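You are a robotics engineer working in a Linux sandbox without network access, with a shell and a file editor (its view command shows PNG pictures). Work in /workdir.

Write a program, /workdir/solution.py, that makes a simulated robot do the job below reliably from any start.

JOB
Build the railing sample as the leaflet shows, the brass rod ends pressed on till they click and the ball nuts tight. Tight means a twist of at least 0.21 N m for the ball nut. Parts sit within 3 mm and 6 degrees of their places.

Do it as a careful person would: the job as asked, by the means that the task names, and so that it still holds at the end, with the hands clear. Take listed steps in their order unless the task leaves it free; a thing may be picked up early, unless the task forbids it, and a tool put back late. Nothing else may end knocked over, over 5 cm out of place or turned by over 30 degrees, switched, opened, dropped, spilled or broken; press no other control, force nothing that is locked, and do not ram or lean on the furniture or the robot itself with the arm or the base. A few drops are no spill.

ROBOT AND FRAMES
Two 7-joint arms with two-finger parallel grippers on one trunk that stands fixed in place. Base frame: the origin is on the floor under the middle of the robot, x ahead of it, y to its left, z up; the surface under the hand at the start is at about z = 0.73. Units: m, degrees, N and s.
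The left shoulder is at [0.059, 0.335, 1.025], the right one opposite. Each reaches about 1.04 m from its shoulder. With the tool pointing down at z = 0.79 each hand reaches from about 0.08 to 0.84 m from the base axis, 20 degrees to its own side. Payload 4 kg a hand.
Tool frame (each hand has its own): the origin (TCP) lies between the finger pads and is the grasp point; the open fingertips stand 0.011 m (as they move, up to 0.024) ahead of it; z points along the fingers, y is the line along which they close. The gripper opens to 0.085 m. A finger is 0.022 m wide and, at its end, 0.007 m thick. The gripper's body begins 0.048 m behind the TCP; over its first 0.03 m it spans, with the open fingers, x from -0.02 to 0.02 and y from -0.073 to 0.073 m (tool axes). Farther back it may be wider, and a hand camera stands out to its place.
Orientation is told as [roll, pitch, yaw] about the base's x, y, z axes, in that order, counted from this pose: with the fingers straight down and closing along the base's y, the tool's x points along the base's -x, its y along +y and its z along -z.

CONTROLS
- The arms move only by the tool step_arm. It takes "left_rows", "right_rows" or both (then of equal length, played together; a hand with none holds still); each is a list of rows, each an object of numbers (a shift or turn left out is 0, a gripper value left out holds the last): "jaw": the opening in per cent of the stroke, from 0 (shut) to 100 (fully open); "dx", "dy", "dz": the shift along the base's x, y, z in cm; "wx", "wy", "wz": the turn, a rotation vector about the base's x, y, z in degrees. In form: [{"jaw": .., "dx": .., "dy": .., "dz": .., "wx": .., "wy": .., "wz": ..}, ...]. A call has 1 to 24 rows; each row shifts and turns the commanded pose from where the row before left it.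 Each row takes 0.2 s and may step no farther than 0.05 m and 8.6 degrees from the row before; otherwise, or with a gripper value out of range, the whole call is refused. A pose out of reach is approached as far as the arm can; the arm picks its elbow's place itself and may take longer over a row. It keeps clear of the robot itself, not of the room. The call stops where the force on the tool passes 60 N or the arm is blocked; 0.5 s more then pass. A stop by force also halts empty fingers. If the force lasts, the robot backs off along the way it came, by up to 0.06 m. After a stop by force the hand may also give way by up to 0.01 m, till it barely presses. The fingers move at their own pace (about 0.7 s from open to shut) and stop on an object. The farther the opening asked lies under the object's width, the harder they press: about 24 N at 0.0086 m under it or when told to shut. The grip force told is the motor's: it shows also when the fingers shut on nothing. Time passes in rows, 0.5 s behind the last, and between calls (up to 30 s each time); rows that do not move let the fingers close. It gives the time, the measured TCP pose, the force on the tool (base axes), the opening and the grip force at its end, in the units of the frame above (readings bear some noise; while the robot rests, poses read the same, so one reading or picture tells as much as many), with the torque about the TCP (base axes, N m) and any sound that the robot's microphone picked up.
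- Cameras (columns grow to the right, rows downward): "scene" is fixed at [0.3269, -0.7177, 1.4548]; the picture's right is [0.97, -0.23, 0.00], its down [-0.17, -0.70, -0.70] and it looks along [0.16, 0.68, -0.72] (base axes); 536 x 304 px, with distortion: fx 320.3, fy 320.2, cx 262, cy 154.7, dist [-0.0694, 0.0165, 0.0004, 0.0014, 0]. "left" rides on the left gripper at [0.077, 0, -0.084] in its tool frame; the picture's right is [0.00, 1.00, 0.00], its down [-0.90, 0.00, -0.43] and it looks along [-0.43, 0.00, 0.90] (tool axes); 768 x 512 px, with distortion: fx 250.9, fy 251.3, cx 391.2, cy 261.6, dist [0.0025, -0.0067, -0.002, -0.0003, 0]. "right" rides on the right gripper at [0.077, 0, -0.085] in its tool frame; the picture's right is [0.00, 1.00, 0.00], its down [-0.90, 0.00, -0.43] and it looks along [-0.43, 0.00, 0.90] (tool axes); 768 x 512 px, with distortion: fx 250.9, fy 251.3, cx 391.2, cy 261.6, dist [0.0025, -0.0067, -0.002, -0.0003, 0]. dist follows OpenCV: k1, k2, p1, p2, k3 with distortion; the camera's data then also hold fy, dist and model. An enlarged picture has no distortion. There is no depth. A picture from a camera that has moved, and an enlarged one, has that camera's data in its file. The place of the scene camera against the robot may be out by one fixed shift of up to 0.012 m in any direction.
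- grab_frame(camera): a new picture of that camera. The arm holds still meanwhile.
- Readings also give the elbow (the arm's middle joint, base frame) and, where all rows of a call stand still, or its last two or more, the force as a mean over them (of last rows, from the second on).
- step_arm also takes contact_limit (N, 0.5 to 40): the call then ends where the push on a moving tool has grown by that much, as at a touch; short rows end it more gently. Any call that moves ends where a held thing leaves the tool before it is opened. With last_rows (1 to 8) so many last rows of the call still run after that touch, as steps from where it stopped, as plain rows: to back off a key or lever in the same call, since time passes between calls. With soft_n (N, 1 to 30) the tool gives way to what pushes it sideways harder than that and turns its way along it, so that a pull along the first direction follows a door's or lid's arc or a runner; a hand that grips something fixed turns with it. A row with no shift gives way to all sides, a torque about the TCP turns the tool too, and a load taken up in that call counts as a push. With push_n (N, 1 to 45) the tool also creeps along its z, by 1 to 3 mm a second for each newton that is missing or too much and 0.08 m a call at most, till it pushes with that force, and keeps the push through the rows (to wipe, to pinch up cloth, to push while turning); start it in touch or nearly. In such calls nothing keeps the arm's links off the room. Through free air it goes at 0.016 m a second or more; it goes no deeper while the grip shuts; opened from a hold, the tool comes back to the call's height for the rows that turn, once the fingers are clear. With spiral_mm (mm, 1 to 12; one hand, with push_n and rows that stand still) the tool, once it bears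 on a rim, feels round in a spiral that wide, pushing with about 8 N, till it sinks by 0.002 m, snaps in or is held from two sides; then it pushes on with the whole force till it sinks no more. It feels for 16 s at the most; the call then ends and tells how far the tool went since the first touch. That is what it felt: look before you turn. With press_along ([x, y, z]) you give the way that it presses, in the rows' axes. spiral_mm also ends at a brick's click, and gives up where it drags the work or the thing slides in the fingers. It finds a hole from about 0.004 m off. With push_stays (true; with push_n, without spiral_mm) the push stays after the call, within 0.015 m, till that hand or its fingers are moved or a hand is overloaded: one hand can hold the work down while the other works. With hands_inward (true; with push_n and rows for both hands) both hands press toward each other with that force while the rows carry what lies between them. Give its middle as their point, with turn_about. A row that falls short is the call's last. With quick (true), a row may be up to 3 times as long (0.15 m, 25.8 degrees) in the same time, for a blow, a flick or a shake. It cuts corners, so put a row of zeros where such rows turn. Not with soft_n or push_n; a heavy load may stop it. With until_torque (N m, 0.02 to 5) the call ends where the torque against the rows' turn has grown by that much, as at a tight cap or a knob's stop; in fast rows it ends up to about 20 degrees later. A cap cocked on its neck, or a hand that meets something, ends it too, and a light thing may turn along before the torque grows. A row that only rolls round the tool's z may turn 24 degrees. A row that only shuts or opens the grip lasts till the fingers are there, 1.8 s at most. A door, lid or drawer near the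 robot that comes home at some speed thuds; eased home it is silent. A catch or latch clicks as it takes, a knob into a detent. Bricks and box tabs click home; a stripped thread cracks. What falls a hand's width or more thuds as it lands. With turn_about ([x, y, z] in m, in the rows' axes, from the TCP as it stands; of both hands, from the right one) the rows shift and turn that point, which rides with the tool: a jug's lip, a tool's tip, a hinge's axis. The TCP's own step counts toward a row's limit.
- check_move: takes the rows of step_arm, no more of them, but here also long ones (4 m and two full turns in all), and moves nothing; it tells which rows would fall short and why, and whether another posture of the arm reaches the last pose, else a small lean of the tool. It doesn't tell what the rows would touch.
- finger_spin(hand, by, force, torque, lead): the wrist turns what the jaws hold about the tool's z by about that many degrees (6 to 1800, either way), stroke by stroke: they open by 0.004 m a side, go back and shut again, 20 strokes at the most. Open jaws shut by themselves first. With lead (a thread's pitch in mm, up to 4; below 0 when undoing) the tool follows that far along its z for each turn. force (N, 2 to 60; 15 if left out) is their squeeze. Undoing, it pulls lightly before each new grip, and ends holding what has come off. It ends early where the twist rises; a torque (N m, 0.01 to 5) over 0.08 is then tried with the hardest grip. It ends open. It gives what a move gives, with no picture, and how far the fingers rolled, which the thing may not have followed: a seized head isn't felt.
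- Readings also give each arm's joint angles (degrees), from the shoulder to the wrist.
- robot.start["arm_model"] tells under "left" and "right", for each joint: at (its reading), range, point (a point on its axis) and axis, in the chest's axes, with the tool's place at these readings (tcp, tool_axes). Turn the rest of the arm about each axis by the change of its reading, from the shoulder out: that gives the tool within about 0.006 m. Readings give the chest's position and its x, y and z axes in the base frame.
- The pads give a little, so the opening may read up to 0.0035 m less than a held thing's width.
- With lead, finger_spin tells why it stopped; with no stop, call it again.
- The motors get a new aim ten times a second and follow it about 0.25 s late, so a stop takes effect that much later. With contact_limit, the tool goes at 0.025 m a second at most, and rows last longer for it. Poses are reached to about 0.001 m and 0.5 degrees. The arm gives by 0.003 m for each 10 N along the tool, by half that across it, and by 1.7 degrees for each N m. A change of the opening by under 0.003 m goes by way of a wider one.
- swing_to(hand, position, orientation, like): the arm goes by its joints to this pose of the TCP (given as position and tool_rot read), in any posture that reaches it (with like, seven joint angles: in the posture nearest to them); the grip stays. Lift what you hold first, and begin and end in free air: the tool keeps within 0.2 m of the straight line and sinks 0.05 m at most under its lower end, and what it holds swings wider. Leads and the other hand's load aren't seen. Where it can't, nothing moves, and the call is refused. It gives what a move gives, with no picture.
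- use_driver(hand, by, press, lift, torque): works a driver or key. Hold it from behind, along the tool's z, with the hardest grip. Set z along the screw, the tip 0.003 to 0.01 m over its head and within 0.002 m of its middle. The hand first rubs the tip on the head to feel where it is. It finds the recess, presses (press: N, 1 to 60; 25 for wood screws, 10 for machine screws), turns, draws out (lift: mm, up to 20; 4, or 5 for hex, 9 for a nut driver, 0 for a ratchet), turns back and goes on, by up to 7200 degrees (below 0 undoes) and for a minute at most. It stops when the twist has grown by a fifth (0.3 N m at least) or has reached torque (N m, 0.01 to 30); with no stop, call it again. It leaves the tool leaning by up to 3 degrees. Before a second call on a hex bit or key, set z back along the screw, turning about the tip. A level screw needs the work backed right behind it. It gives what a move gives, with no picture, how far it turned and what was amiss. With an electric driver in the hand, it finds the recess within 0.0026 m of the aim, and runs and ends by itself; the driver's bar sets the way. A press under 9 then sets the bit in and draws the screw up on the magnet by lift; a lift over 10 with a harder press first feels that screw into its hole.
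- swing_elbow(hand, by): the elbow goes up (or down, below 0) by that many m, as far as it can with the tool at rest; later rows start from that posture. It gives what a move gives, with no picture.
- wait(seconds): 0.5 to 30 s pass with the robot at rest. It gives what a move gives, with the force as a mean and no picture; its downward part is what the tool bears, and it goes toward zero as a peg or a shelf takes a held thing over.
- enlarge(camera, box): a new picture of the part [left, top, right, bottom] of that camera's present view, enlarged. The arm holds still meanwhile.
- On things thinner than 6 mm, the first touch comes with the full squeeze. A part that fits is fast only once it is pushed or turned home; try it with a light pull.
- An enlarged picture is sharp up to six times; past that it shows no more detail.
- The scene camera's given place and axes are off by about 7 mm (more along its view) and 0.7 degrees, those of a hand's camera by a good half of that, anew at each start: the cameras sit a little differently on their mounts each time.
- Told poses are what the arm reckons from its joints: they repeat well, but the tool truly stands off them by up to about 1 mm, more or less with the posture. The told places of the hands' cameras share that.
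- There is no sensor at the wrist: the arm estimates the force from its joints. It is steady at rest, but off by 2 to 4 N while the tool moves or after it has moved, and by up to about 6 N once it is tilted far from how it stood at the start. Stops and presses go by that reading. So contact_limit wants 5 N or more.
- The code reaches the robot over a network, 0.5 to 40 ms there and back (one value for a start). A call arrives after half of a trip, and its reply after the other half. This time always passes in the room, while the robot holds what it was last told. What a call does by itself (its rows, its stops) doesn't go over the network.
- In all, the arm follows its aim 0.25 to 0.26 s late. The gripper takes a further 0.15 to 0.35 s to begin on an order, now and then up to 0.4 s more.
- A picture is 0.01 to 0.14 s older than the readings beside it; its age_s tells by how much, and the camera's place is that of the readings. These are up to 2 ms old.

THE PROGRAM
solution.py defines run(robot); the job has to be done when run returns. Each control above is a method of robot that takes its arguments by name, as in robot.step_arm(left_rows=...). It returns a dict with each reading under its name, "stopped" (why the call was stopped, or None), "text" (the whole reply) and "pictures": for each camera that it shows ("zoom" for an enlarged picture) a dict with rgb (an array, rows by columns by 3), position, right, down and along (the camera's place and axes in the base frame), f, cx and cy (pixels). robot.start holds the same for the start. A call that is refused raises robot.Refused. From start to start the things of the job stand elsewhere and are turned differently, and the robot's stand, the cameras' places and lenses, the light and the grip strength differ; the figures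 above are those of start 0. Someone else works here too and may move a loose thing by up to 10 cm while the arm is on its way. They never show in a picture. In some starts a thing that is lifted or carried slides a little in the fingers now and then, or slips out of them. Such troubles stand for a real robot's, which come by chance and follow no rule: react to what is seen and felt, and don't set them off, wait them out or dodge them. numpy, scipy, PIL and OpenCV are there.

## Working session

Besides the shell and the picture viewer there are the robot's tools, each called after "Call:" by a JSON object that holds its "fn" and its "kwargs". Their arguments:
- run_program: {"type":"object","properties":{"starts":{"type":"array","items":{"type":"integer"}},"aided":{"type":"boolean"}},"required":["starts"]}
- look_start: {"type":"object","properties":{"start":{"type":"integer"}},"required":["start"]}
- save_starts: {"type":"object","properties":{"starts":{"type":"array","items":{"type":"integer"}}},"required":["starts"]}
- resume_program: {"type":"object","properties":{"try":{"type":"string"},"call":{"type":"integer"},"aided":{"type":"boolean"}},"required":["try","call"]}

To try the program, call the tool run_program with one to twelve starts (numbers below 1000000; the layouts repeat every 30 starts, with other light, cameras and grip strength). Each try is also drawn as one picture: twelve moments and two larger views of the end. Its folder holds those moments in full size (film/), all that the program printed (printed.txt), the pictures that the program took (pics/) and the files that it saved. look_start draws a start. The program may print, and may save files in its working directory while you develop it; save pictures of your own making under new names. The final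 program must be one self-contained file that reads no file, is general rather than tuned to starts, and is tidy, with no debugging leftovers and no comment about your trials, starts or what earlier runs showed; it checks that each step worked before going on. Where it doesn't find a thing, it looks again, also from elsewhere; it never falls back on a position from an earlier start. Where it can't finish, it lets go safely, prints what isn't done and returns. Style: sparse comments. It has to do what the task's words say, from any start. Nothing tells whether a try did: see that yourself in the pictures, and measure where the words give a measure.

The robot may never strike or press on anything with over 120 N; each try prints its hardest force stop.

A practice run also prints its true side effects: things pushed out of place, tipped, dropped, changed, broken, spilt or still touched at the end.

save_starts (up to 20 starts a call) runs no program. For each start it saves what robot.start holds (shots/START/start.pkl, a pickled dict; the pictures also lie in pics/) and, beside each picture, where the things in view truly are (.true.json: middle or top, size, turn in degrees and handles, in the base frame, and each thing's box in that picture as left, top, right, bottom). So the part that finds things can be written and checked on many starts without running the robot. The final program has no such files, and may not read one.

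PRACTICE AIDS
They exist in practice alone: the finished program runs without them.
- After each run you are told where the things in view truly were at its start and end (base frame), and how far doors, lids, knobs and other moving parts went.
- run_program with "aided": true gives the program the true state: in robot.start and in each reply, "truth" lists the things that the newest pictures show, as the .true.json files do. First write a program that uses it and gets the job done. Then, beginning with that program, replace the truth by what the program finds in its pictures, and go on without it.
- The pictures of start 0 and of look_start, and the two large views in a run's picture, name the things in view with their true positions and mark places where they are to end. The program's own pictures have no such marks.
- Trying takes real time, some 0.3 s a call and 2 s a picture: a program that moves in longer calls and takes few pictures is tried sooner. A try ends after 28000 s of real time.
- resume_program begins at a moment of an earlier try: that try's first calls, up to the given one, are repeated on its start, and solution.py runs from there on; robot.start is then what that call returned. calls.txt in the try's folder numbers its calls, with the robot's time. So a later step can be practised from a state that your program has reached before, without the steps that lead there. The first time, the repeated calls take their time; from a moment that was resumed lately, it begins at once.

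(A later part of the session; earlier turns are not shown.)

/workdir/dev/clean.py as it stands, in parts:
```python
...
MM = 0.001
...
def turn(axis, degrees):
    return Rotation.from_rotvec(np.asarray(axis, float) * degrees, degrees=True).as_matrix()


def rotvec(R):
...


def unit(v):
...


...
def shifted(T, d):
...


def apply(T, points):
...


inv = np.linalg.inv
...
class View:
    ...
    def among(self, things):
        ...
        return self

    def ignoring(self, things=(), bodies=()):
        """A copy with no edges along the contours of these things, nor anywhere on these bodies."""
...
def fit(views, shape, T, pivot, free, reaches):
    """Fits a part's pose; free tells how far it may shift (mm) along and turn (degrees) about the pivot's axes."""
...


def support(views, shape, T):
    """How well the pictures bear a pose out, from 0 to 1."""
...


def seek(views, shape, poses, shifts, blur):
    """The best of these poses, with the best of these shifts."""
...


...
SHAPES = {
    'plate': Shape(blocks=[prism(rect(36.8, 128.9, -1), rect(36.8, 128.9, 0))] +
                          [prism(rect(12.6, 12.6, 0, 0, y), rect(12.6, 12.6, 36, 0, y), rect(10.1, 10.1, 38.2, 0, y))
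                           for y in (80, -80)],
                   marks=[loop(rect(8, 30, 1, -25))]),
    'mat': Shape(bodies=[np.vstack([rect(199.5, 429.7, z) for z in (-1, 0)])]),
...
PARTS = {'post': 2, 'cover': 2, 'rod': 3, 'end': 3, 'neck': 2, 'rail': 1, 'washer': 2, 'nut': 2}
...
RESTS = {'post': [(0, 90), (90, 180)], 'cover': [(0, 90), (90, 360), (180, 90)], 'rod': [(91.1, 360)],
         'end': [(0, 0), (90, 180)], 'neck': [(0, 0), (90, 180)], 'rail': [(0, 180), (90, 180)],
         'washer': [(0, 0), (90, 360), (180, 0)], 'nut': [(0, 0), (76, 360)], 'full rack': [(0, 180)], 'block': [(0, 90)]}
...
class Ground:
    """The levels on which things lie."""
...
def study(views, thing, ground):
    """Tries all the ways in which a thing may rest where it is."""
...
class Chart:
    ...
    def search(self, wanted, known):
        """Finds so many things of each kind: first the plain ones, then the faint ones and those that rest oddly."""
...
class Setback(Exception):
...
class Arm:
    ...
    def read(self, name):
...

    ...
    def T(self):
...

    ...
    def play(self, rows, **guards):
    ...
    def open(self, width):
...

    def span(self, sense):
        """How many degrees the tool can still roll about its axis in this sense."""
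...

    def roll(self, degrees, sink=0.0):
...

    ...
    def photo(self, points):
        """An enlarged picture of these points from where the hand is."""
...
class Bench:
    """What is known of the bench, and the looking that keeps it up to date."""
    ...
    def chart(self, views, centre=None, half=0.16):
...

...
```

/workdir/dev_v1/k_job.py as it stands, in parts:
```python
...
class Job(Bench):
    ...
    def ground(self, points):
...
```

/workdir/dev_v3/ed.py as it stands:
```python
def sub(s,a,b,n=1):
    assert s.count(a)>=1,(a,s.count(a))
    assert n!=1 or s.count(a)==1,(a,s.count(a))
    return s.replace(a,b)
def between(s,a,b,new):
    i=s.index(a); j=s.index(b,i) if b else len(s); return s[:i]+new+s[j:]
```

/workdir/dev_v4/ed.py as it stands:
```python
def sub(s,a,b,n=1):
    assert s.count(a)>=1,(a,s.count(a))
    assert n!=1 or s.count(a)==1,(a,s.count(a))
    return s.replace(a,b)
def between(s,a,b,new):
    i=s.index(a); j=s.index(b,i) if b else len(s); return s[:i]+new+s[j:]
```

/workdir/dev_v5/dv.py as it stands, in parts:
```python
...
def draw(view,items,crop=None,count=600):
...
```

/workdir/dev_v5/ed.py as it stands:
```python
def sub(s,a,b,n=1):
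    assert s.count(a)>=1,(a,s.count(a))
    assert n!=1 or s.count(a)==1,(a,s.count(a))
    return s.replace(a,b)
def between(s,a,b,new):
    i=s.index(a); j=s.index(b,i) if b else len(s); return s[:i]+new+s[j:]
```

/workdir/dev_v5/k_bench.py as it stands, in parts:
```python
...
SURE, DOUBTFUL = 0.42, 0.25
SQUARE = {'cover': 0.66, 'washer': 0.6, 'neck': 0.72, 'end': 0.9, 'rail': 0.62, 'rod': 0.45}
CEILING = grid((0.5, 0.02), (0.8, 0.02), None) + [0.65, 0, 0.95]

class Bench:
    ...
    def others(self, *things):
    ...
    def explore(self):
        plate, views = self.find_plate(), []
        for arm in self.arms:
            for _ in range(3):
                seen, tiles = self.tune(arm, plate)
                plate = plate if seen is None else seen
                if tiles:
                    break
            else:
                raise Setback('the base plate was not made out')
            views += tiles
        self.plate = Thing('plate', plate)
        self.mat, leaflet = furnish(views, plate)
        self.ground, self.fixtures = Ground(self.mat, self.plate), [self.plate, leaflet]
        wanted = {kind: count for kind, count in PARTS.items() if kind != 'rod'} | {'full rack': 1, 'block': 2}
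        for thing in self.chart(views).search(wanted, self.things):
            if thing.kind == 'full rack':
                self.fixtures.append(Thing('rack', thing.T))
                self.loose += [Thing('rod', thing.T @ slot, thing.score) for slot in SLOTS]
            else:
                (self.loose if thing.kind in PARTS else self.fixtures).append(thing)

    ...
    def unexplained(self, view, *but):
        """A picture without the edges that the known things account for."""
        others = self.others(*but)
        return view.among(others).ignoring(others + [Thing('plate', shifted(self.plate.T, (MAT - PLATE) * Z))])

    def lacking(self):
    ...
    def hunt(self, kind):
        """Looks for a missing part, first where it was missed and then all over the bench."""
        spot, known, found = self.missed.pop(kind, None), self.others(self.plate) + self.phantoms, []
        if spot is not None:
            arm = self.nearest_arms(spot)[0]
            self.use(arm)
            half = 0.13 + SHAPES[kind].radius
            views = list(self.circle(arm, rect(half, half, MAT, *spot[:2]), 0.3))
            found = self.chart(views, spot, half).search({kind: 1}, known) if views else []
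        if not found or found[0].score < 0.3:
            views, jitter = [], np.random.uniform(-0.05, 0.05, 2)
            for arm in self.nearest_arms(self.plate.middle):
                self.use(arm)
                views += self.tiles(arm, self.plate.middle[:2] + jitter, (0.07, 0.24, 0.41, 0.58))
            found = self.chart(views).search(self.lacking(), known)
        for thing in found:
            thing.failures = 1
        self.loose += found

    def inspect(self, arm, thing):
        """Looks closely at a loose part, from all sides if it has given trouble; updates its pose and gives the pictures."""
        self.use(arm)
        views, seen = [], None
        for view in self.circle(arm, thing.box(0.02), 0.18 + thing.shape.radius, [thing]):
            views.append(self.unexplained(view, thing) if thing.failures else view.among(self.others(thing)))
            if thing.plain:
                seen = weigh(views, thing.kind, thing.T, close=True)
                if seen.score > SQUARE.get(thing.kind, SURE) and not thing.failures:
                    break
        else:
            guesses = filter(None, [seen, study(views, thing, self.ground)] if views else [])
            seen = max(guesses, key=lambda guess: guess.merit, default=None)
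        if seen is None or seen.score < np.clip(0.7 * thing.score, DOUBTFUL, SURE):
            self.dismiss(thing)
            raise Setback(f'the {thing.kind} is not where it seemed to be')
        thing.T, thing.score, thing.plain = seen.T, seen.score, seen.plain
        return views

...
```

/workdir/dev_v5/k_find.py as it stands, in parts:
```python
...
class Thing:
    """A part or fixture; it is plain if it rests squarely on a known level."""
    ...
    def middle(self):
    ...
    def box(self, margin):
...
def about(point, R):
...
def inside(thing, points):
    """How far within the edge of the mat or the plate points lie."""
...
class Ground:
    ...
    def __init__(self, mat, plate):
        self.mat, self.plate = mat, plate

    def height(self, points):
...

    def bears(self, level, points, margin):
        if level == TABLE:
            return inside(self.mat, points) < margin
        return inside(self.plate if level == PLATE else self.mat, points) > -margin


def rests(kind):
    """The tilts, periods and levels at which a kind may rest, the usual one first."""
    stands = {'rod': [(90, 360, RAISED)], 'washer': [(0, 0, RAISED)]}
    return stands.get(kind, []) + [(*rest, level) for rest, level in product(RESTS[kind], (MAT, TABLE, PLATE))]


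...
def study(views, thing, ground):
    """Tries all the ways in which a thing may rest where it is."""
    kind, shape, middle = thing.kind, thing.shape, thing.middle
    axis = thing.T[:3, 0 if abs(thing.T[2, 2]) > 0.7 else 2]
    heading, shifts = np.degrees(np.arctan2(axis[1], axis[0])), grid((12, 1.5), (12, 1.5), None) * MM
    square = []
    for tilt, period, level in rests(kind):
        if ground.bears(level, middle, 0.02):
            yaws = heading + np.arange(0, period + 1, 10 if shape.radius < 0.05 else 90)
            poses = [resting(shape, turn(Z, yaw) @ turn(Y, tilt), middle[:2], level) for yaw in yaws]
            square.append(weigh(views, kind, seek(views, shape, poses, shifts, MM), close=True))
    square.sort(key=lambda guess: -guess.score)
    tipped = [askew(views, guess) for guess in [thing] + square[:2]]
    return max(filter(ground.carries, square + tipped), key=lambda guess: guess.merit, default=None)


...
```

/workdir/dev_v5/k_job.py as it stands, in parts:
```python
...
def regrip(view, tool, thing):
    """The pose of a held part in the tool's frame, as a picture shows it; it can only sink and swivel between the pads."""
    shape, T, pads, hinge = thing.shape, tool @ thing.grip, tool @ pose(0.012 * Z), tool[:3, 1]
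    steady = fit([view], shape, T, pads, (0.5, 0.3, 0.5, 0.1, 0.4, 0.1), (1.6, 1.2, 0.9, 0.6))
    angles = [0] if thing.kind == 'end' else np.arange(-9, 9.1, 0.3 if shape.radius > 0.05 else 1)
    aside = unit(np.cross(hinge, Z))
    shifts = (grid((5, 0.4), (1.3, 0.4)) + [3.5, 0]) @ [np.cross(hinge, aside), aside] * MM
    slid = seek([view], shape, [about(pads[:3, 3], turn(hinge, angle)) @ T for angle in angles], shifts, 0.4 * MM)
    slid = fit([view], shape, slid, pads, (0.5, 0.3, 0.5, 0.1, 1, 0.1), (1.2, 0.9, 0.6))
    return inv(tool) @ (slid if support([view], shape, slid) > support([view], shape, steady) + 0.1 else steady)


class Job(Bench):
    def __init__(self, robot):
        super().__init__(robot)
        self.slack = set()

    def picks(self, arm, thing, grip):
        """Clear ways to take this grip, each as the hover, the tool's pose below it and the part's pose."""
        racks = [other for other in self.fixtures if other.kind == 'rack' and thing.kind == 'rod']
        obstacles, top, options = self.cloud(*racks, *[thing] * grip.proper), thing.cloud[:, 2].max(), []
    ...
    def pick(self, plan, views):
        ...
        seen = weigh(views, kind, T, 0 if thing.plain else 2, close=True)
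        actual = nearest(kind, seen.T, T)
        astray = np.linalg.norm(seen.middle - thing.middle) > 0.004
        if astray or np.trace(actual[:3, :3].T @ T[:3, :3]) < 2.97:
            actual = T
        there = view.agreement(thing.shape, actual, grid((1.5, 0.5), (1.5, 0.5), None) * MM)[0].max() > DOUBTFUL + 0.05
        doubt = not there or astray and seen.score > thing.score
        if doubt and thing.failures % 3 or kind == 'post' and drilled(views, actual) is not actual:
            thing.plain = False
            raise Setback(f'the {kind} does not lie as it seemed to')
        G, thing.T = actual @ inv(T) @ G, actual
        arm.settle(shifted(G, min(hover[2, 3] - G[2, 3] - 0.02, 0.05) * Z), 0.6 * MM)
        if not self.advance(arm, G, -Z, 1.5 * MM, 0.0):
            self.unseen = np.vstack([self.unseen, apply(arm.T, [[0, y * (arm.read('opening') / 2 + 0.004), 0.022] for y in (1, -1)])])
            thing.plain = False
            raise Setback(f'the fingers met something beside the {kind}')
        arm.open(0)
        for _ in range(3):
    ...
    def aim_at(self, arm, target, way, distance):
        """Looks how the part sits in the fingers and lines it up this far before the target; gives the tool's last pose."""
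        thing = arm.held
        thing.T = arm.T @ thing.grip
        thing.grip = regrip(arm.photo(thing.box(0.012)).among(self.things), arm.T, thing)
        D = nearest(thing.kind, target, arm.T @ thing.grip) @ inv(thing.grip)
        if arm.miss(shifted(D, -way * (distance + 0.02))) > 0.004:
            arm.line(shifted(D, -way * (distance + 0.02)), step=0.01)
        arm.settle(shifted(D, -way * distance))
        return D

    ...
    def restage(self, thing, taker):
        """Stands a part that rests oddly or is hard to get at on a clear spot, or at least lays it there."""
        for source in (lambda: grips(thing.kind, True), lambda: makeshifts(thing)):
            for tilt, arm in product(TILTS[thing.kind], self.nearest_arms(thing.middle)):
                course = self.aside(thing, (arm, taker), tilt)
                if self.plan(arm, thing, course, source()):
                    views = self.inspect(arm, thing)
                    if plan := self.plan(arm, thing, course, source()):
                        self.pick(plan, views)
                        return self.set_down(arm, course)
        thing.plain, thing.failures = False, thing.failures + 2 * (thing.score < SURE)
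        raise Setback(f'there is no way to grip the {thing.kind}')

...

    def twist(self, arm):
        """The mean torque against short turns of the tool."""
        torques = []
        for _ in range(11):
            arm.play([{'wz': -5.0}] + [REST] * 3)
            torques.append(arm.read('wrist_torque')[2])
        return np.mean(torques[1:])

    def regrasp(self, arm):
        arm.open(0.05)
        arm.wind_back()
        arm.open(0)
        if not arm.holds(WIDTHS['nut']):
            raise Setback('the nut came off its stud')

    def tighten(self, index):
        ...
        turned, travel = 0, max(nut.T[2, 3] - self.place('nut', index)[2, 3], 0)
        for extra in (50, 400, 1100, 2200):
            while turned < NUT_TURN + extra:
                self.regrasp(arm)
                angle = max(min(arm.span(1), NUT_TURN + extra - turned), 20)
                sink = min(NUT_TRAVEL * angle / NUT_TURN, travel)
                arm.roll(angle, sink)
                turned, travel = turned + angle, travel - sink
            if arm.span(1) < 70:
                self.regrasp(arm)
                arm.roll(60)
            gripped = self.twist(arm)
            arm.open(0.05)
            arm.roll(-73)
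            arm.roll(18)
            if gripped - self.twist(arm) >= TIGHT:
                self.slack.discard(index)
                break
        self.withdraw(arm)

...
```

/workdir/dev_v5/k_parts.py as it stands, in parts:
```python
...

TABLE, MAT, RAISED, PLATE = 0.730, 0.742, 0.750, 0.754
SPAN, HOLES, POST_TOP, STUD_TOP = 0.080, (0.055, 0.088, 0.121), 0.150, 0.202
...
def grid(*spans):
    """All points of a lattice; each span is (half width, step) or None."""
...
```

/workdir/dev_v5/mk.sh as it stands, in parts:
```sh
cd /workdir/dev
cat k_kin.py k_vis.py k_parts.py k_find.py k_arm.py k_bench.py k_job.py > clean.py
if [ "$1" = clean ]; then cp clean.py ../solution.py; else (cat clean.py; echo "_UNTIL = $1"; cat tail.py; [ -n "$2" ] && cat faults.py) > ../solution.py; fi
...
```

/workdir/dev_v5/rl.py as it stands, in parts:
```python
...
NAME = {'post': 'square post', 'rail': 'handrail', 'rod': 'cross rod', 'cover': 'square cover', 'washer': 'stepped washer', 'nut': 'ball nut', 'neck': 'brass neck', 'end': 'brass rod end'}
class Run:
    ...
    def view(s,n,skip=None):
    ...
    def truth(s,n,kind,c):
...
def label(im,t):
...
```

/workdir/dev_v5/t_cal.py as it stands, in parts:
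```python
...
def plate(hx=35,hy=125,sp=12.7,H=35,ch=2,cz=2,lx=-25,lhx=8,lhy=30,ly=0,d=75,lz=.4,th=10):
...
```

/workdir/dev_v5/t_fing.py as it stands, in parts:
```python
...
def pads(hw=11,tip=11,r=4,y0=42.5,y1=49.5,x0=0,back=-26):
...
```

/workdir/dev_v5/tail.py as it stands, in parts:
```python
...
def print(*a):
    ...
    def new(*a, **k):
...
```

```bash
rm /tmp/nt.py /tmp/__pycache__ -rf; cd /workdir/dev && python - <<'E'
from ed import *
s=open('k_parts.py').read()
s=sub(s,"TABLE, MAT, RAISED, PLATE = 0.730, 0.742, 0.750, 0.754","TABLE, MAT, RAISED, RACKED, PLATE = 0.730, 0.742, 0.750, 0.7502, 0.754")
open('k_parts.py','w').write(s)
s=open('k_find.py').read()
s=sub(s,"self.mat, self.plate = mat, plate\n","self.mat, self.plate, self.rack = mat, plate, None\n")
s=sub(s,"""            return inside(self.mat, points) < margin
        return inside(self.plate if level == PLATE else self.mat, points) > -margin
""","""            return (inside(self.mat, points) < margin) & self.bears(MAT, points * [1, 0, 0][:points.shape[-1]] + self.mat.middle[:points.shape[-1]] * [0, 1, 0][:points.shape[-1]], 1)
        return inside({PLATE: self.plate, RACKED: self.rack}.get(level) or self.mat, points) > -margin
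""")
s=between(s,"    def bears(self","def rests",'''    def bears(self, level, points, margin):
        """Whether a level lies under these points; the table ends with the mat's near edge."""
        ahead = (points[..., :2] - self.mat.middle[:2]) @ self.mat.T[:2, 0] > self.mat.shape.low[0] + 5 * MM
        if level == TABLE:
            return ahead & (inside(self.mat, points) < margin)
        return ahead & (inside({PLATE: self.plate, RACKED: self.rack}.get(level) or self.mat, points) > -margin)


''')
s=sub(s,"'rod': [(90, 360, RAISED)]","'rod': [(90, 360, RACKED)]")
s=sub(s,"""    return max(filter(ground.carries, square + tipped), key=lambda guess: guess.merit, default=None)
""","""    # A tipped pose that all but matches a square one only takes up the camera's errors.
    for guess, other in product(square, tipped):
        slant = np.linalg.norm(np.cross(guess.T[:3, 2], other.T[:3, 2]))
        if np.linalg.norm(guess.middle - other.middle) < 3 * MM and slant < min(0.1, 2.5 * MM / shape.radius):
            guess.score = max(guess.score, other.score - 0.05)
    return max(filter(ground.carries, square + tipped), key=lambda guess: guess.merit, default=None)
""")
open('k_find.py','w').write(s)
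s=open('k_bench.py').read()
s=sub(s,"""                self.fixtures.append(Thing('rack', thing.T))
""","""                self.ground.rack = Thing('rack', thing.T)
                self.fixtures.append(self.ground.rack)
""")
s=sub(s,"""        others = self.others(*but)
        return view.among(others).ignoring(others + [Thing('plate', shifted(self.plate.T, (MAT - PLATE) * Z))])
""","""        others, feet = self.others(*but), [Thing(thing.kind, shifted(thing.T, -0.012 * Z)) for thing in (self.plate, self.mat)]
        return view.among(others).ignoring(others + feet + [self.mat])
""")
s=sub(s,"""        spot, known, found = self.missed.pop(kind, None), self.others(self.plate) + self.phantoms, []
""","""        spot, found = self.missed.pop(kind, None), []
        known = [thing for thing in self.things if thing.kind not in ('plate', 'rack', 'block')] + self.phantoms
""")
s=sub(s,"""        if seen is None or seen.score < np.clip(0.7 * thing.score, DOUBTFUL, SURE):
""","""        if seen is None or seen.score < max(min(0.7 * thing.score, SURE), FAINT[thing.kind]):
""")
s=sub(s,"CEILING =","FAINT = {'post': 0.3, 'cover': 0.34, 'rod': 0.28, 'end': 0.45, 'neck': 0.45, 'rail': 0.45, 'washer': 0.42, 'nut': 0.3}\nCEILING =")
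open('k_bench.py','w').write(s)
s=open('k_job.py').read()
s=between(s,"    angles = [0] if thing.kind == 'end'","class Job",'''    aside = unit(np.cross(hinge, Z))
    shifts = (grid((5, 0.4), (1.3, 0.4)) + [3.5, 0]) @ [np.cross(hinge, aside), aside] * MM
    for reach, gain in ((0 if thing.kind == 'end' else 9, 0.1), (20 if shape.radius > 0.05 else 45, 0.15)):
        angles = grid((reach, 0.3 if shape.radius > 0.05 else 1))[:, 0]
        slid = seek([view], shape, [about(pads[:3, 3], turn(hinge, angle)) @ T for angle in angles], shifts, 0.4 * MM)
        slid = fit([view], shape, slid, pads, (0.5, 0.3, 0.5, 0.1, 1, 0.1), (1.2, 0.9, 0.6))
        best = slid if support([view], shape, slid) > support([view], shape, best) + gain else best
        if support([view], shape, best) > 0.4 or thing.kind in ('end', 'nut'):
            break
    return inv(tool) @ best


''')
s=sub(s,"    steady = fit([view]","    best = fit([view]")
s=sub(s,"""        thing.grip = regrip(arm.photo(thing.box(0.012)).among(self.things), arm.T, thing)
""","""        before, thing.grip = thing.grip, regrip(arm.photo(thing.box(0.012)).among(self.things), arm.T, thing)
        if np.degrees(np.linalg.norm(rotvec((thing.grip @ inv(before))[:3, :3]))) > 11:
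            raise Setback(f'the {thing.kind} has swivelled in the fingers')
""")
s=between(s,"    def twist(self","    def regrasp",'''    def twist(self, arm):
        """The peaks of the torque against short turns of the tool."""
        torques = []
        for _ in range(13):
            arm.play([{'wz': -5.0}])
            torques.append(arm.read('wrist_torque')[2])
        return np.mean(sorted(torques[1:])[-4:])

''')
s=sub(s,"if arm.span(1) < 70:","if arm.span(1) < 80:")
s=sub(s,"arm.roll(-73)","arm.roll(-83)")
s=sub(s,"""            thing.plain = False
            raise Setback(f'the fingers missed the {kind}')""","""            thing.plain, thing.failures = False, thing.failures + 2 * (thing.score < SURE)
            raise Setback(f'the fingers missed the {kind}')""")
open('k_job.py','w').write(s)
E
cat > t_rg4.py <<'E'
exec(open('/workdir/dev/rl.py').read())
np.set_printoptions(precision=1,suppress=True,linewidth=200)
import collections
sup=collections.defaultdict(list)
for name in sys.argv[1:]:
    try: R=Run(name)
    except Exception: continue
    for e in R.log:
        if e[0]!='regrip': continue
        _,(n,),kind,grip,tool,old=e
        th=Thing(kind,tool@grip); th.grip=grip
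        v=R.view(n)
        s=support([v],th.shape,tool@old); sup[kind].append(s)
        if s>0.42: continue
        t=time.time(); new=regrip(v,tool,th); T=tool@new
        u=R.truth(n,kind,apply(T,th.shape.middle))
        print(name,kind,n,f'sup {s:.2f}>{support([v],th.shape,T):.2f} turn {np.degrees(rotvec((old@inv(grip))[:3,:3]))[1]:.0f}>{np.degrees(rotvec((new@inv(grip))[:3,:3]))[1]:.0f}', u and ((apply(T,th.shape.middle)-u['centre'])/MM, round(np.degrees(np.arccos(T[2,2]))),u['tilt']), f'{time.time()-t:.1f}s')
print({k:np.percentile(v,[0,10,50]).round(2).tolist() for k,v in sup.items()})
E
cd /workdir; (python dev/t_rg4.py $(ls runs | grep '^02[56]') > /tmp/o1 2>&1 &  python dev/t_rg4.py $(ls runs | grep '^02[78]') > /tmp/o2 2>&1; wait); cat /tmp/o1 /tmp/o2 | cut -c1-220
```

```text
025_start2 post 25 sup 0.40>0.40 turn 0>0 (array([-0.5, -0.1, -0.2]), 0, 0) 0.6s
025_start2 end 95 sup 0.35>0.37 turn -0>-0 (array([ 0.5, -0.5,  0.8]), 0, 2) 0.1s
025_start4 nut 104 sup 0.36>0.35 turn -0>-0 (array([-0.1, -0.4, -0.7]), 0, 0) 0.2s
025_start5 cover 38 sup 0.30>0.30 turn -0>-0 (array([ 1.7,  0.1, -7. ]), 0, 15) 0.5s
025_start7 end 60 sup 0.33>0.33 turn 0>0 (array([-0.6,  0.7, -0.6]), 90, 90) 0.1s
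025_start7 neck 83 sup 0.38>0.38 turn -0>-0 (array([ 0.3, -0.6,  0. ]), 0, 1) 0.5s
026_start39 end 150 sup 0.26>0.26 turn 0>0 (array([  51. , -170.7,  -30.7]), 0, 90) 0.1s
026_start39 end 155 sup 0.13>0.13 turn 0>0 (array([  3.5, -34.8,  33.2]), 90, 90) 0.1s
026_start39 end 156 sup 0.39>0.39 turn 0>0 (array([  3. , -29. ,  27.9]), 90, 90) 0.1s
026_start39 end 157 sup 0.35>0.35 turn 0>0 (array([  51.2, -109. ,  -28.9]), 0, 90) 0.1s
{'post': [0.4, 0.47, 0.59], 'cover': [0.3, 0.64, 0.72], 'rod': [0.44, 0.48, 0.55], 'end': [0.13, 0.56, 0.97], 'neck': [0.38, 0.72, 0.89], 'rail': [0.64, 0.65, 0.69], 'washer': [0.56, 0.58, 0.72], 'nut': [0.36, 0.5, 0.63]
027_start60 post 24 sup 0.32>0.32 turn 0>0 (array([-0.9,  0.7,  0.4]), 1, 0) 0.9s
027_start60 post 28 sup 0.35>0.34 turn 0>0 (array([-0.4,  1.1, -0.3]), 0, 0) 0.8s
027_start60 rod 81 sup 0.32>0.48 turn 9>14 (array([0. , 1.2, 0.6]), 104, 104) 1.2s
027_start63 post 36 sup 0.37>0.36 turn -0>-0 (array([-0.9, -0.5, -0.3]), 0, 0) 0.7s
027_start66 end 89 sup 0.42>0.42 turn -0>-0 (array([-1.4,  0.4, -0.6]), 90, 90) 0.1s
027_start66 end 94 sup 0.41>0.41 turn 0>0 (array([-0.4,  0.5,  0.7]), 90, 90) 0.1s
027_start68 washer 194 sup 0.26>0.26 turn -0>-0 (array([ 0.1, -0.2,  0.5]), 0, 0) 0.8s
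027_start69 post 24 sup 0.42>0.42 turn 0>0 (array([-0.3, -0.6, -0.2]), 1, 0) 0.3s
027_start69 post 28 sup 0.37>0.37 turn -0>-0 (array([ 0. , -0. ,  0.3]), 0, 1) 0.7s
027_start69 rail 169 sup 0.25>0.25 turn -0>-0 (array([ 0.3, -1.2,  0.3]), 0, 0) 0.8s
028_start66 post 33 sup 0.28>0.28 turn 0>0 (array([-0.2,  0.2, -0.2]), 0, 0) 0.8s
{'post': [0.28, 0.33, 0.5], 'cover': [0.59, 0.63, 0.74], 'rod': [0.32, 0.46, 0.51], 'end': [0.41, 0.8, 0.87], 'neck': [0.72, 0.74, 0.86], 'rail': [0.25, 0.4, 0.63], 'washer': [0.26, 0.63, 0.74], 'nut': [0.45, 0.5, 0.65]}
```

```bash
cd /workdir && sed -n '/INSTALL cover 1/,/INSTALL rod 0/p' runs/027_start66/log.txt | grep -v '  gauge\|squeeze' | cut -c1-165
```

```text
   264 c122 p32 INSTALL cover 1 cpu 47
   264 c122 p32   plan left cover  [668.1 318.3 749. ] (4, 40, 1, 68, True)
   264 c122 p32   plan right cover  [668.1 318.3 749. ] None
   268 c124 p33   weigh cover [32] 0.87 moved [0.3 0.2 0. ] err [-0.6  0.5  0.1] tilt 0/0
   268 c124 p33   plan left cover  [668.4 318.5 749.1] (3, 40, 1, 68, True)
   272 c127 p34   weigh cover [32, 33] 0.92 moved [0.1 0.2 0.2] err [-0.5  0.6  0.3] tilt 0/0
   277 c131 p34   advance True gap -0.1 off [ 0.3  0.1 -0.1] F [ 0.2  3.3 -1.4] 
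   279 c132 p34   shut left 52.1 22.0
   304 c138 p34 FAULT ('cover', 1) late
   306 c139 p34 PRINT cover 2: the cover slipped out
   315 c147 p37   shown cover 34 0.12 #0 at -23 err [   4.3   -6.3 -146. ] tilt 0/38
   315 c147 p37   shown cover 35 0.06 #0 at -45 err [   4.3   -6.3 -146. ] tilt 0/38
   315 c147 p37   shown cover 36 0.06 #0 at -43 err [   4.3   -6.3 -146. ] tilt 0/38
   315 c147 p37   weigh cover [34, 35, 36] 0.56 moved [-0.3  0.2 -0.5] err [-1.2  0.   0.6] tilt 37/38
   315 c147 p37   perched (0.56, 'err [-1.2  0.   0.6] tilt 37/38')
   315 c147 p37   traced False False
   332 c154 p40   study cover [37, 38, 39] 0.69 False err [-0.9 -0.1  1.5] tilt 37/38
   332 c154 p40   plan left cover aside 0 [571.1 -13.1 908.5] (10, 0, 3, 68, True)
   354 c161 p43   study cover [40, 41, 42] 0.62 False err [-1.1 -0.2  1.4] tilt 38/38
   354 c161 p43   plan left cover aside 0 [570.9 -13.2 908.4] (11, 0, 3, 68, True)
   370 c165 p44   weigh cover [40, 41, 42, 43] 0.66 moved [ 0.1  0.2 -0.3] err [-1.  -0.   1.1] tilt 38/38
   374 c167 p44   advance True gap 0.6 off [ 0.1 -0.3  0.6] F [-0.3 -0.1  0.2] 
   376 c168 p44   shut left 52.1 22.6
   386 c172 p45   regrip cover 44 shift [0.  0.4 0.3] turn [ 0.  -0.3 -0. ] sup 0.70>0.81 err [0.  0.5 1.2] tilt 0/1
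   393 c178 p45   advance False gap 1.0 off [ 0.2 -0.2  1. ] F [-0.4  2.8  1.1] stop
   395 c180 p45   plan left cover  [682.1 240.7 749. ] None
   395 c180 p45   plan right cover  [682.1 240.7 749. ] None
   395 c180 p45   plan left cover aside 0 [682.1 240.7 749. ] (0, 0, 4, 68, True)
   397 c182 p46   weigh cover [45] 0.88 moved [ 0.2 -0.5  0.1] err [-0.7  0.3  0.1] tilt 0/0
   401 c184 p47   weigh cover [45, 46] 0.92 moved [ 0.3 -0.5 -0. ] err [-0.6  0.2 -0. ] tilt 0/0
   405 c186 p48   weigh cover [45, 46, 47] 0.89 moved [-0.2 -1.1  0.1] err [-1.  -0.4  0.1] tilt 0/0
   405 c186 p48   study cover [45, 46, 47] 0.92 True err [-0.5  0.2 -0.1] tilt 0/0
   405 c186 p48   plan left cover aside 0 [682.5 240.2 748.9] (0, 0, 4, 68, True)
   413 c189 p49   weigh cover [45, 46, 47, 48] 0.93 moved [-0.5 -0.4  0.3] err [-1.1 -0.2  0.3] tilt 0/0
   416 c191 p49   advance True gap 0.1 off [ 0.3 -0.3  0.1] F [-1.9  0.3 -1. ] 
   418 c192 p49   shut left 52.1 23.1
   422 c195 p50   regrip cover 49 shift [-0.5  0.3 -0.6] turn [ 0.  -0.1  0. ] sup 0.82>0.91 err [-0.9 -0.4  0.3] tilt 0/0
   427 c201 p50   advance False gap 0.6 off [0.8 0.4 0.6] F [-0.8  2.9  5.5] 
   430 c203 p50   plan left cover  [682.1 240.7 749. ] (0, 40, 1, 68, True)
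   430 c203 p50   plan right cover  [682.1 240.7 749. ] None
   432 c205 p51   weigh cover [50] 0.93 moved [ 1.3 -0.1  0. ] err [-0.5 -0.3  0. ] tilt 0/0
   436 c207 p52   weigh cover [50, 51] 1.03 moved [1.1 0.  0. ] err [-0.8 -0.2  0. ] tilt 0/0
   440 c209 p53   weigh cover [50, 51, 52] 1.00 moved [0.8 0.2 0.1] err [-1.  -0.1  0.1] tilt 0/0
   440 c209 p53   study cover [50, 51, 52] 1.01 True err [-1.  -0.   0.2] tilt 0/0
   440 c209 p53   plan left cover  [683.  241.  749.2] (0, 40, 1, 68, True)
   451 c212 p54   weigh cover [50, 51, 52, 53] 0.98 moved [0.3 0.6 0.1] err [-0.7  0.6  0.3] tilt 0/0
   456 c216 p54   advance True gap -0.2 off [-0.6  0.  -0.2] F [ 1.2  2.  -0.3] 
   458 c217 p54   shut left 52.1 22.6
   472 c221 p55   regrip cover 54 shift [0.6 0.1 2.4] turn [-0.   2.9  0. ] sup 0.22>0.86 err [ 0.3  0.1 -0.2] tilt 3/4
   479 c226 p55   advance True gap -0.6 off [-0.6 -0.2 -0.6] F [-0.2  0.6  1.6] 
   482 c228 p55   advance False gap 141.3 off [  1.2  -0.4 141.3] F [-0.7  0.4  0.3] stop
   499 c229 p55   reply ['the left tool went since the first touch: [-0.0019, -0.0027, -0.0061]']
   502 c231 p55   advance False gap 127.7 off [  0.1  -2.9 127.7] F [1.1 2.6 1. ] stop
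   504 c233 p56   regrip cover 55 shift [3.9 0.1 3.3] turn [-0.   8.6  0. ] sup 0.37>0.72 err [  3.5  -0.1 -17.1] tilt 7/34
   511 c238 p56   advance True gap 0.2 off [0.8 0.1 0.2] F [3.5 1.3 0.5] 
   515 c240 p56   advance False gap 122.1 off [  1.6  -0.2 122.1] F [-0.2  1.5  1.4] stop
   532 c241 p56   reply ['the left tool went since the first touch: [0.0014, -0.0001, -0.0001]']
   534 c242 p56   advance False gap 121.8 off [  3.4  -0.3 121.8] F [-1.8  2.4  2.4] stop
   536 c243 p56 PRINT cover 2: the cover would not go home
   546 c247 p57   regrip cover 56 shift [-0.3  0.  -0.2] turn [ 0.  -0.1 -0. ] sup 0.49>0.59 err [  6.5  -0.3 -15.8] tilt 0/36
   552 c252 p57   advance True gap -1.3 off [ 0.4 -0.4 -1.3] F [0.6 2.6 4.2] 
   554 c254 p57   traced False False
   554 c254 p57   plan left cover  [682.1 240.7 749. ] (0, 40, 3, 68, True)
   554 c254 p57   plan right cover  [682.1 240.7 749. ] (9, 40, 1, 68, True)
   562 c258 p59   weigh cover [58] 0.90 moved [-0.7 -0.2  0.1] err [-0.6  0.5  0.1] tilt 0/0
   566 c260 p60   weigh cover [58, 59] 0.93 moved [-0.7 -0.3 -0. ] err [-0.6  0.5 -0. ] tilt 0/0
   573 c263 p61   weigh cover [58, 59, 60] 0.97 moved [-0.9 -0.5  0.2] err [-0.7  0.3  0.2] tilt 0/0
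   573 c263 p61   study cover [58, 59, 60] 0.97 True err [-0.7  0.3  0.2] tilt 0/0
   573 c263 p61   plan left cover  [681.3 240.3 749.2] (0, 40, 3, 68, True)
   582 c266 p62   weigh cover [58, 59, 60, 61] 0.94 moved [-0.  -0.1  0.2] err [-0.8  0.2  0.4] tilt 0/0
   586 c269 p62   advance True gap -0.4 off [-0.1  0.1 -0.4] F [ 0.2  1.6 -0.9] 
   588 c270 p62   shut left 52.1 22.6
   603 c275 p63   regrip cover 62 shift [ 0.3  0.6 -0. ] turn [-0.  0.  0.] sup 0.65>0.86 err [-0.   0.1  0.5] tilt 0/0
   609 c279 p63   advance True gap -0.6 off [-0.5 -0.  -0.6] F [-0.2  1.1 -0.3] 
   619 c281 p63   advance True gap -0.1 off [ 0.8  0.  -0.1] F [ 1.4 -0.5  1.9] 
   624 c285 p64   shown cover 63 0.49 #0 at -23 err [-1.5 -0.   0. ] tilt 0/0
   624 c285 p64 INSTALL rod 0 cpu 100
```

```bash
cd /workdir && cat > /tmp/t2.py <<'E'
exec(open('/workdir/dev/rl.py').read())
R=Run('027_start66'); ims=[]
for e in R.log:
    if e[0]=='regrip' and e[1][0] in (54,55,56,62):
        _,(n,),kind,grip,tool,old=e
        v=R.view(n); ims.append(label(cv2.resize(draw(v,[(SHAPES[kind],tool@old)]),(600,400)),str(n)))
        print(n,[u for u in R.ph[n]['truth'] if 'cover' in u['name']], (tool@old)[:3,3])
cv2.imwrite('/tmp/a.png',np.vstack([np.hstack(ims[:2]),np.hstack(ims[2:])]))
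E
python /tmp/t2.py | cut -c1-420
```

```text
54 [{'name': 'square cover', 'centre': [0.578, 0.14, 0.761], 'size': [0.052, 0.052, 0.014], 'yaw': 180.0, 'tilt': 0, 'foot_top_z': [0.754, 0.768]}, {'name': 'square cover', 'centre': [0.578, -0.019, 0.986], 'size': [0.052, 0.052, 0.014], 'yaw': 0.0, 'tilt': 4, 'foot_top_z': [0.977, 0.995]}] [ 0.578 -0.019  0.979]
55 [{'name': 'square cover', 'centre': [0.578, 0.14, 0.761], 'size': [0.052, 0.052, 0.014], 'yaw': -180.0, 'tilt': 0, 'foot_top_z': [0.754, 0.768]}, {'name': 'square cover', 'centre': [0.574, -0.022, 0.999], 'size': [0.052, 0.052, 0.014], 'yaw': 0.0, 'tilt': 34, 'foot_top_z': [0.978, 1.019]}] [ 0.577 -0.022  0.975]
56 [{'name': 'square cover', 'centre': [0.578, 0.14, 0.761], 'size': [0.052, 0.052, 0.014], 'yaw': 180.0, 'tilt': 0, 'foot_top_z': [0.754, 0.768]}, {'name': 'square cover', 'centre': [0.676, 0.241, 0.791], 'size': [0.052, 0.052, 0.014], 'yaw': -3.0, 'tilt': 36, 'foot_top_z': [0.77, 0.812]}] [0.683 0.241 0.768]
62 [{'name': 'square cover', 'centre': [0.578, 0.14, 0.761], 'size': [0.052, 0.052, 0.014], 'yaw': 180.0, 'tilt': 0, 'foot_top_z': [0.754, 0.768]}, {'name': 'square cover', 'centre': [0.576, -0.02, 0.987], 'size': [0.052, 0.052, 0.014], 'yaw': 90.0, 'tilt': 0, 'foot_top_z': [0.98, 0.994]}] [ 0.576 -0.02   0.98 ]
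```

View /tmp/a.png

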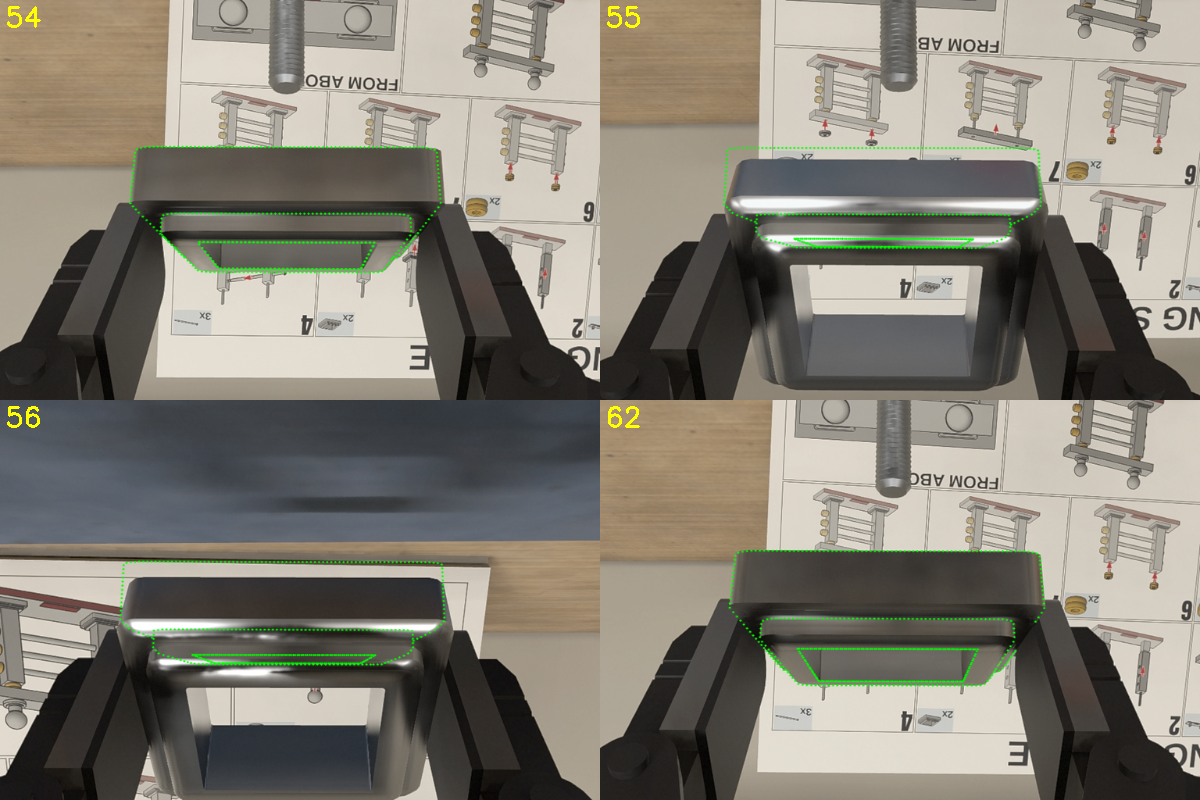

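```bash
cd /workdir && cat > dev/t_ex.py <<'E'
exec(open('/workdir/dev/rl.py').read())
np.set_printoptions(precision=1,suppress=True,linewidth=200)
def bench(R):
    B=Bench.__new__(Bench); B.fixtures,B.loose,B.built,B.missed,B.phantoms=[],[],{},{},[]
    first=next(e for e in R.ph if e['things']); th=[Thing(k,T) for k,T in first['things']]
    B.plate=th[0]; B.fixtures=th[:2]; B.mat=Thing('mat',R.mat); B.ground=Ground(B.mat,B.plate)
    return B,th
if __name__=='__main__':
  for name in sys.argv[1:]:
    R=Run(name); B,th=bench(R)
    mounts={e['side']:e['mount'] for e in R.ph}
    n0=next(i for i,e in enumerate(R.ph) if e['things'])
    views=[]
    for i in range(n0):
        e=R.ph[i]
        if i%9>=5: v=R.view(i); v.T=v.told@mounts[e['side']]; views.append(v)
    wanted = {kind: count for kind, count in PARTS.items() if kind != 'rod'} | {'full rack': 1, 'block': 2}
    found=B.chart(views).search(wanted,B.things)
    truth={}
    for e in R.ph[:n0+3]:
        for u in e['truth'] or []: truth[u['name'],tuple(np.round(u['centre'],2))]=u
    out=[]
    for t in found:
        same=[u for u in truth.values() if u['name']==NAME.get(t.kind)]
        d=min([np.linalg.norm(t.middle-u['centre'])/MM for u in same],default=0)
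        out.append(f"{t.kind[:4]}{t.score:.2f}{'~'*(not t.plain)}{f'!{d:.0f}'*bool(d>4)}")
    print(name,n0,len(found),' '.join(out)); print('      was',[l for l in open(f'runs/{name}/log.txt') if '  found' in l][0][22:].strip())
E
(python dev/t_ex.py 027_start60 027_start62 027_start63 027_start66 027_start68 > /tmp/o1 2>&1 &  python dev/t_ex.py 027_start69 025_start1 025_start4 025_start5 025_start7 > /tmp/o2 2>&1; wait); cat /tmp/o1 /tmp/o2 | cut -c1-260
```

```text
027_start60 18 17 neck0.82 bloc0.76 bloc0.76 rail0.70 cove0.68 cove0.68 end0.68 end0.63!138 full0.59 post0.57 wash0.57 wash0.57 nut0.55 end0.50~!165 nut0.37~!8 post0.37~ neck0.21~!340
      was neck0.82 neck0.76 rail0.70 cover0.68 cover0.68 end0.68 end0.63 end0.61 nut0.59 rod0.59 rod0.59 rod0.59 post0.57 washer0.57 washer0.57 nut0.55 post0.42~ lacking {}
027_start62 18 17 end0.81 rail0.80 neck0.78 bloc0.77 neck0.75 end0.71 cove0.68 end0.62!193 full0.60 nut0.59 cove0.59 wash0.58 wash0.56 nut0.53 post0.49 post0.48 bloc0.61~
      was end0.81 rail0.80 neck0.78 neck0.78 end0.71 cover0.68 cover0.63 end0.62 nut0.61 rod0.60 rod0.60 rod0.60 washer0.58 nut0.58 washer0.56 post0.52 post0.48 lacking {}
027_start63 18 17 end0.77 neck0.75 bloc0.74 neck0.74 bloc0.71 end0.68!274 cove0.67 cove0.63 nut0.61 full0.59 wash0.57 wash0.56 post0.55 end0.55 nut0.47 rail0.45 post0.58~
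      was end0.77 neck0.75 neck0.74 end0.71 end0.68 cover0.66 post0.63 cover0.63 rail0.61 nut0.61 rod0.59 rod0.59 rod0.59 washer0.57 washer0.56 nut0.55 post0.58~ lacking {}
027_start66 18 17 rail0.89 neck0.83 neck0.82 bloc0.80 bloc0.77 cove0.65 cove0.65 nut0.61 full0.61 post0.61 wash0.55 end0.54!221 wash0.51 post0.51 end0.46 end0.39~ nut0.30~!226
      was rail0.89 neck0.83 neck0.82 end0.76 end0.73 end0.69 cover0.65 cover0.65 post0.63 nut0.61 rod0.61 rod0.61 rod0.61 post0.56 washer0.55 washer0.51 nut0.39~ lacking {}
027_start68 18 17 neck0.78 rail0.76 bloc0.76 neck0.75 bloc0.74 end0.67 end0.63!215 post0.60 end0.59 wash0.57 wash0.57 full0.56 nut0.54 cove0.51 cove0.48 nut0.38~ post0.23~!400
      was neck0.78 rail0.76 neck0.75 end0.72 end0.69 end0.67 post0.65 cover0.60 washer0.57 washer0.57 rod0.56 rod0.56 rod0.56 nut0.54 cover0.51 post0.44 nut0.45~ lacking {}
027_start69 18 17 neck0.84 rail0.81 bloc0.77 neck0.76 bloc0.73 cove0.64 full0.61 end0.60 wash0.59 post0.58 wash0.56 nut0.53 end0.51 end0.61~!297 nut0.53~ cove0.43~!525 post0.36~
      was neck0.84 rail0.81 neck0.75 post0.65 cover0.64 rod0.61 rod0.61 rod0.61 end0.61 end0.60 washer0.59 washer0.56 nut0.53 nut0.50 end0.61~ cover0.43~ post0.41~ lacking {}
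025_start1 18 17 neck0.82 neck0.81 bloc0.77 bloc0.77 nut0.69 end0.68 rail0.68 cove0.64 post0.62 end0.59!156 cove0.59 wash0.56 full0.54 wash0.52 nut0.52 post0.52 end0.50
      was neck0.82 neck0.81 end0.78 rail0.76 end0.72 nut0.69 post0.69 cover0.64 nut0.63 end0.72 cover0.59 post0.57 washer0.56 rod0.54 rod0.54 rod0.54 washer0.52 lacking {}
025_start4 18 17 rail0.82 neck0.79 end0.78 bloc0.77 bloc0.73 end0.65!217 post0.65 full0.61 cove0.60 cove0.58 wash0.58 wash0.57 post0.57 end0.58~ nut0.45~ neck0.40~ nut0.34~!7
      was rail0.82 neck0.79 end0.78 neck0.73 post0.68 end0.65 post0.63 end0.73 rod0.61 rod0.61 rod0.61 cover0.60 cover0.58 washer0.58 nut0.57 washer0.57 nut0.34~ lacking {}
025_start5 18 17 neck0.78 rail0.76 bloc0.75 end0.73!163 bloc0.72 neck0.71 end0.67 cove0.66 wash0.60 wash0.59 end0.58 full0.55 cove0.52 nut0.47 post0.46 nut0.45 post0.57~
      was neck0.78 rail0.76 neck0.74 end0.73 end0.73 cover0.67 end0.67 cover0.64 washer0.60 washer0.59 rod0.55 rod0.55 rod0.55 nut0.52 post0.49 nut0.45 post0.56~ lacking {}
025_start7 18 17 bloc0.80 neck0.79 bloc0.76 rail0.73 end0.68 end0.66!203 cove0.65 post0.63 full0.63 cove0.62 neck0.73 wash0.57 wash0.55 end0.51 post0.45 nut0.48~ nut0.23~!246
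      was neck0.79 end0.74 rail0.73 cover0.69 end0.68 end0.66 cover0.65 post0.64 rod0.63 rod0.63 rod0.63 neck0.73 washer0.57 washer0.55 post0.52 nut0.51 nut0.39~ lacking {}
```

```bash
cd /workdir/dev && python - <<'E'
from ed import *
s=open('k_bench.py').read()
s=sub(s,"""        others, feet = self.others(*but), [Thing(thing.kind, shifted(thing.T, -0.012 * Z)) for thing in (self.plate, self.mat)]
        return view.among(others).ignoring(others + feet + [self.mat])
""","""        others = self.others(*but)
        return view.among(others).ignoring(others + [Thing('plate', shifted(self.plate.T, (MAT - PLATE) * Z))])
""")
open('k_bench.py','w').write(s)
E
cat > t_st.py <<'E'
exec(open('/workdir/dev/t_ex.py').read().split("if __name__")[0])
for name in sys.argv[1:]:
    R=Run(name); B,th0=bench(R); k=0
    for e in R.log:
        if e[0]!='study': continue
        _,ns,kind,T0,plate,T1,sc=e
        th=Thing(kind,T0); u=R.truth(ns[0],kind,th.middle)
        if kind=='end' and name.endswith('60'):
            k+=1
            if k>5: continue
        views=[]
        for n in ns:
            v=R.view(n,th.middle); others=[t for t in v.things if np.linalg.norm(t.middle-th.middle)>0.012]
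            views.append(v.ignoring(others+[Thing('plate',shifted(plate,(MAT-PLATE)*Z))]))
        g=Ground(B.mat,Thing('plate',plate)); g.rack=next((t for t in th0 if t.kind=='rack'),None)
        r=study(views,th,g)
        if r is None: print(name,kind,ns[0],'None'); continue
        u=R.truth(ns[0],kind,r.middle); tilt=np.degrees(np.arccos(np.clip(r.T[2,2],-1,1)))
        err=(r.middle-u['centre'])/MM if u else np.zeros(3)
        odd=np.abs(err).max()>2.5 or abs(tilt-u['tilt'])>3 and abs(tilt+u['tilt']-180)>3 or not r.plain and min(abs(u['tilt']-t) for t,_ in RESTS[kind])<2
        if odd: print(name,kind,ns[0],f'{sc:.2f}>{r.score:.2f}',r.plain,err,round(tilt),u and u['tilt'],flush=True)
E
cd /workdir; time (python dev/t_st.py 027_start60 027_start62 027_start63 > /tmp/o1 2>&1 &  python dev/t_st.py 027_start66 027_start69 025_start5 025_start7 > /tmp/o2 2>&1; wait); cat /tmp/o1 /tmp/o2 | cut -c1-160
```

```text
027_start60 rod 74 0.45>0.45 True [2.9 1.2 1. ] 90 86
027_start60 rod 77 0.46>0.46 True [2.8 1.4 1. ] 90 86
027_start60 rod 96 0.34>0.25 False [-215.1 -293.   -49.4] 90 90
027_start60 rod 102 0.27>0.33 False [-221.6 -183.   -66.1] 90 90
027_start60 rod 106 0.34>0.33 False [-222.7 -190.6  -58.5] 90 90
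027_start60 rod 110 0.30>0.30 False [-221.7 -179.5  -66.1] 90 90
027_start60 rod 113 0.34>0.38 False [-221.4 -191.3  -65. ] 90 90
027_start60 rod 117 0.31>0.31 False [-221.2 -182.1  -65.5] 90 90
027_start60 rod 120 0.32>0.32 False [-221.  -182.1  -65.5] 90 90
027_start60 rod 123 0.22>0.27 False [-221.6 -183.4  -66.7] 90 90
027_start60 rod 137 0.39>0.39 True [1.5 0.  1. ] 90 86
027_start60 rod 141 0.38>0.38 True [1.6 0.6 1. ] 90 86
027_start60 end 161 0.81>0.76 True [ 66.3 120.9   0.3] 0 0
027_start62 cover 44 0.03>0.03 True [  34.2 -120.4   19. ] 90 0
027_start63 end 90 0.84>0.84 True [-109.5   35.7  -55.5] 0 90
027_start63 end 97 0.00>0.00 True [44.8 47.  -0.1] 90 0
027_start66 neck 107 0.97>0.97 True [-2.6 -0.1  0.1] 0 0
027_start69 cover 34 0.20>0.10 True [  92.8 -597.4   -5. ] 90 0
027_start69 cover 48 0.18>0.18 True [  18.1 -605.1  -24. ] 180 0
027_start69 end 138 0.76>0.76 False [  38.1 -375.6  -68.2] 101 90
027_start69 end 141 0.78>0.78 False [  38.  -376.1  -67.9] 104 90
027_start69 end 146 0.87>0.82 True [ -56.6 -252.5  -55.5] 0 90
027_start69 end 149 0.88>0.88 True [ -56.7 -252.9  -55.7] 0 90
027_start69 end 152 0.90>0.90 True [ -56.5 -253.1  -55.5] 0 90
025_start7 end 64 0.01>0.01 True [ -96.7 -154.6  -56.1] 90 90
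real	4m55.305s
user	8m46.244s
sys	0m5.568s
```

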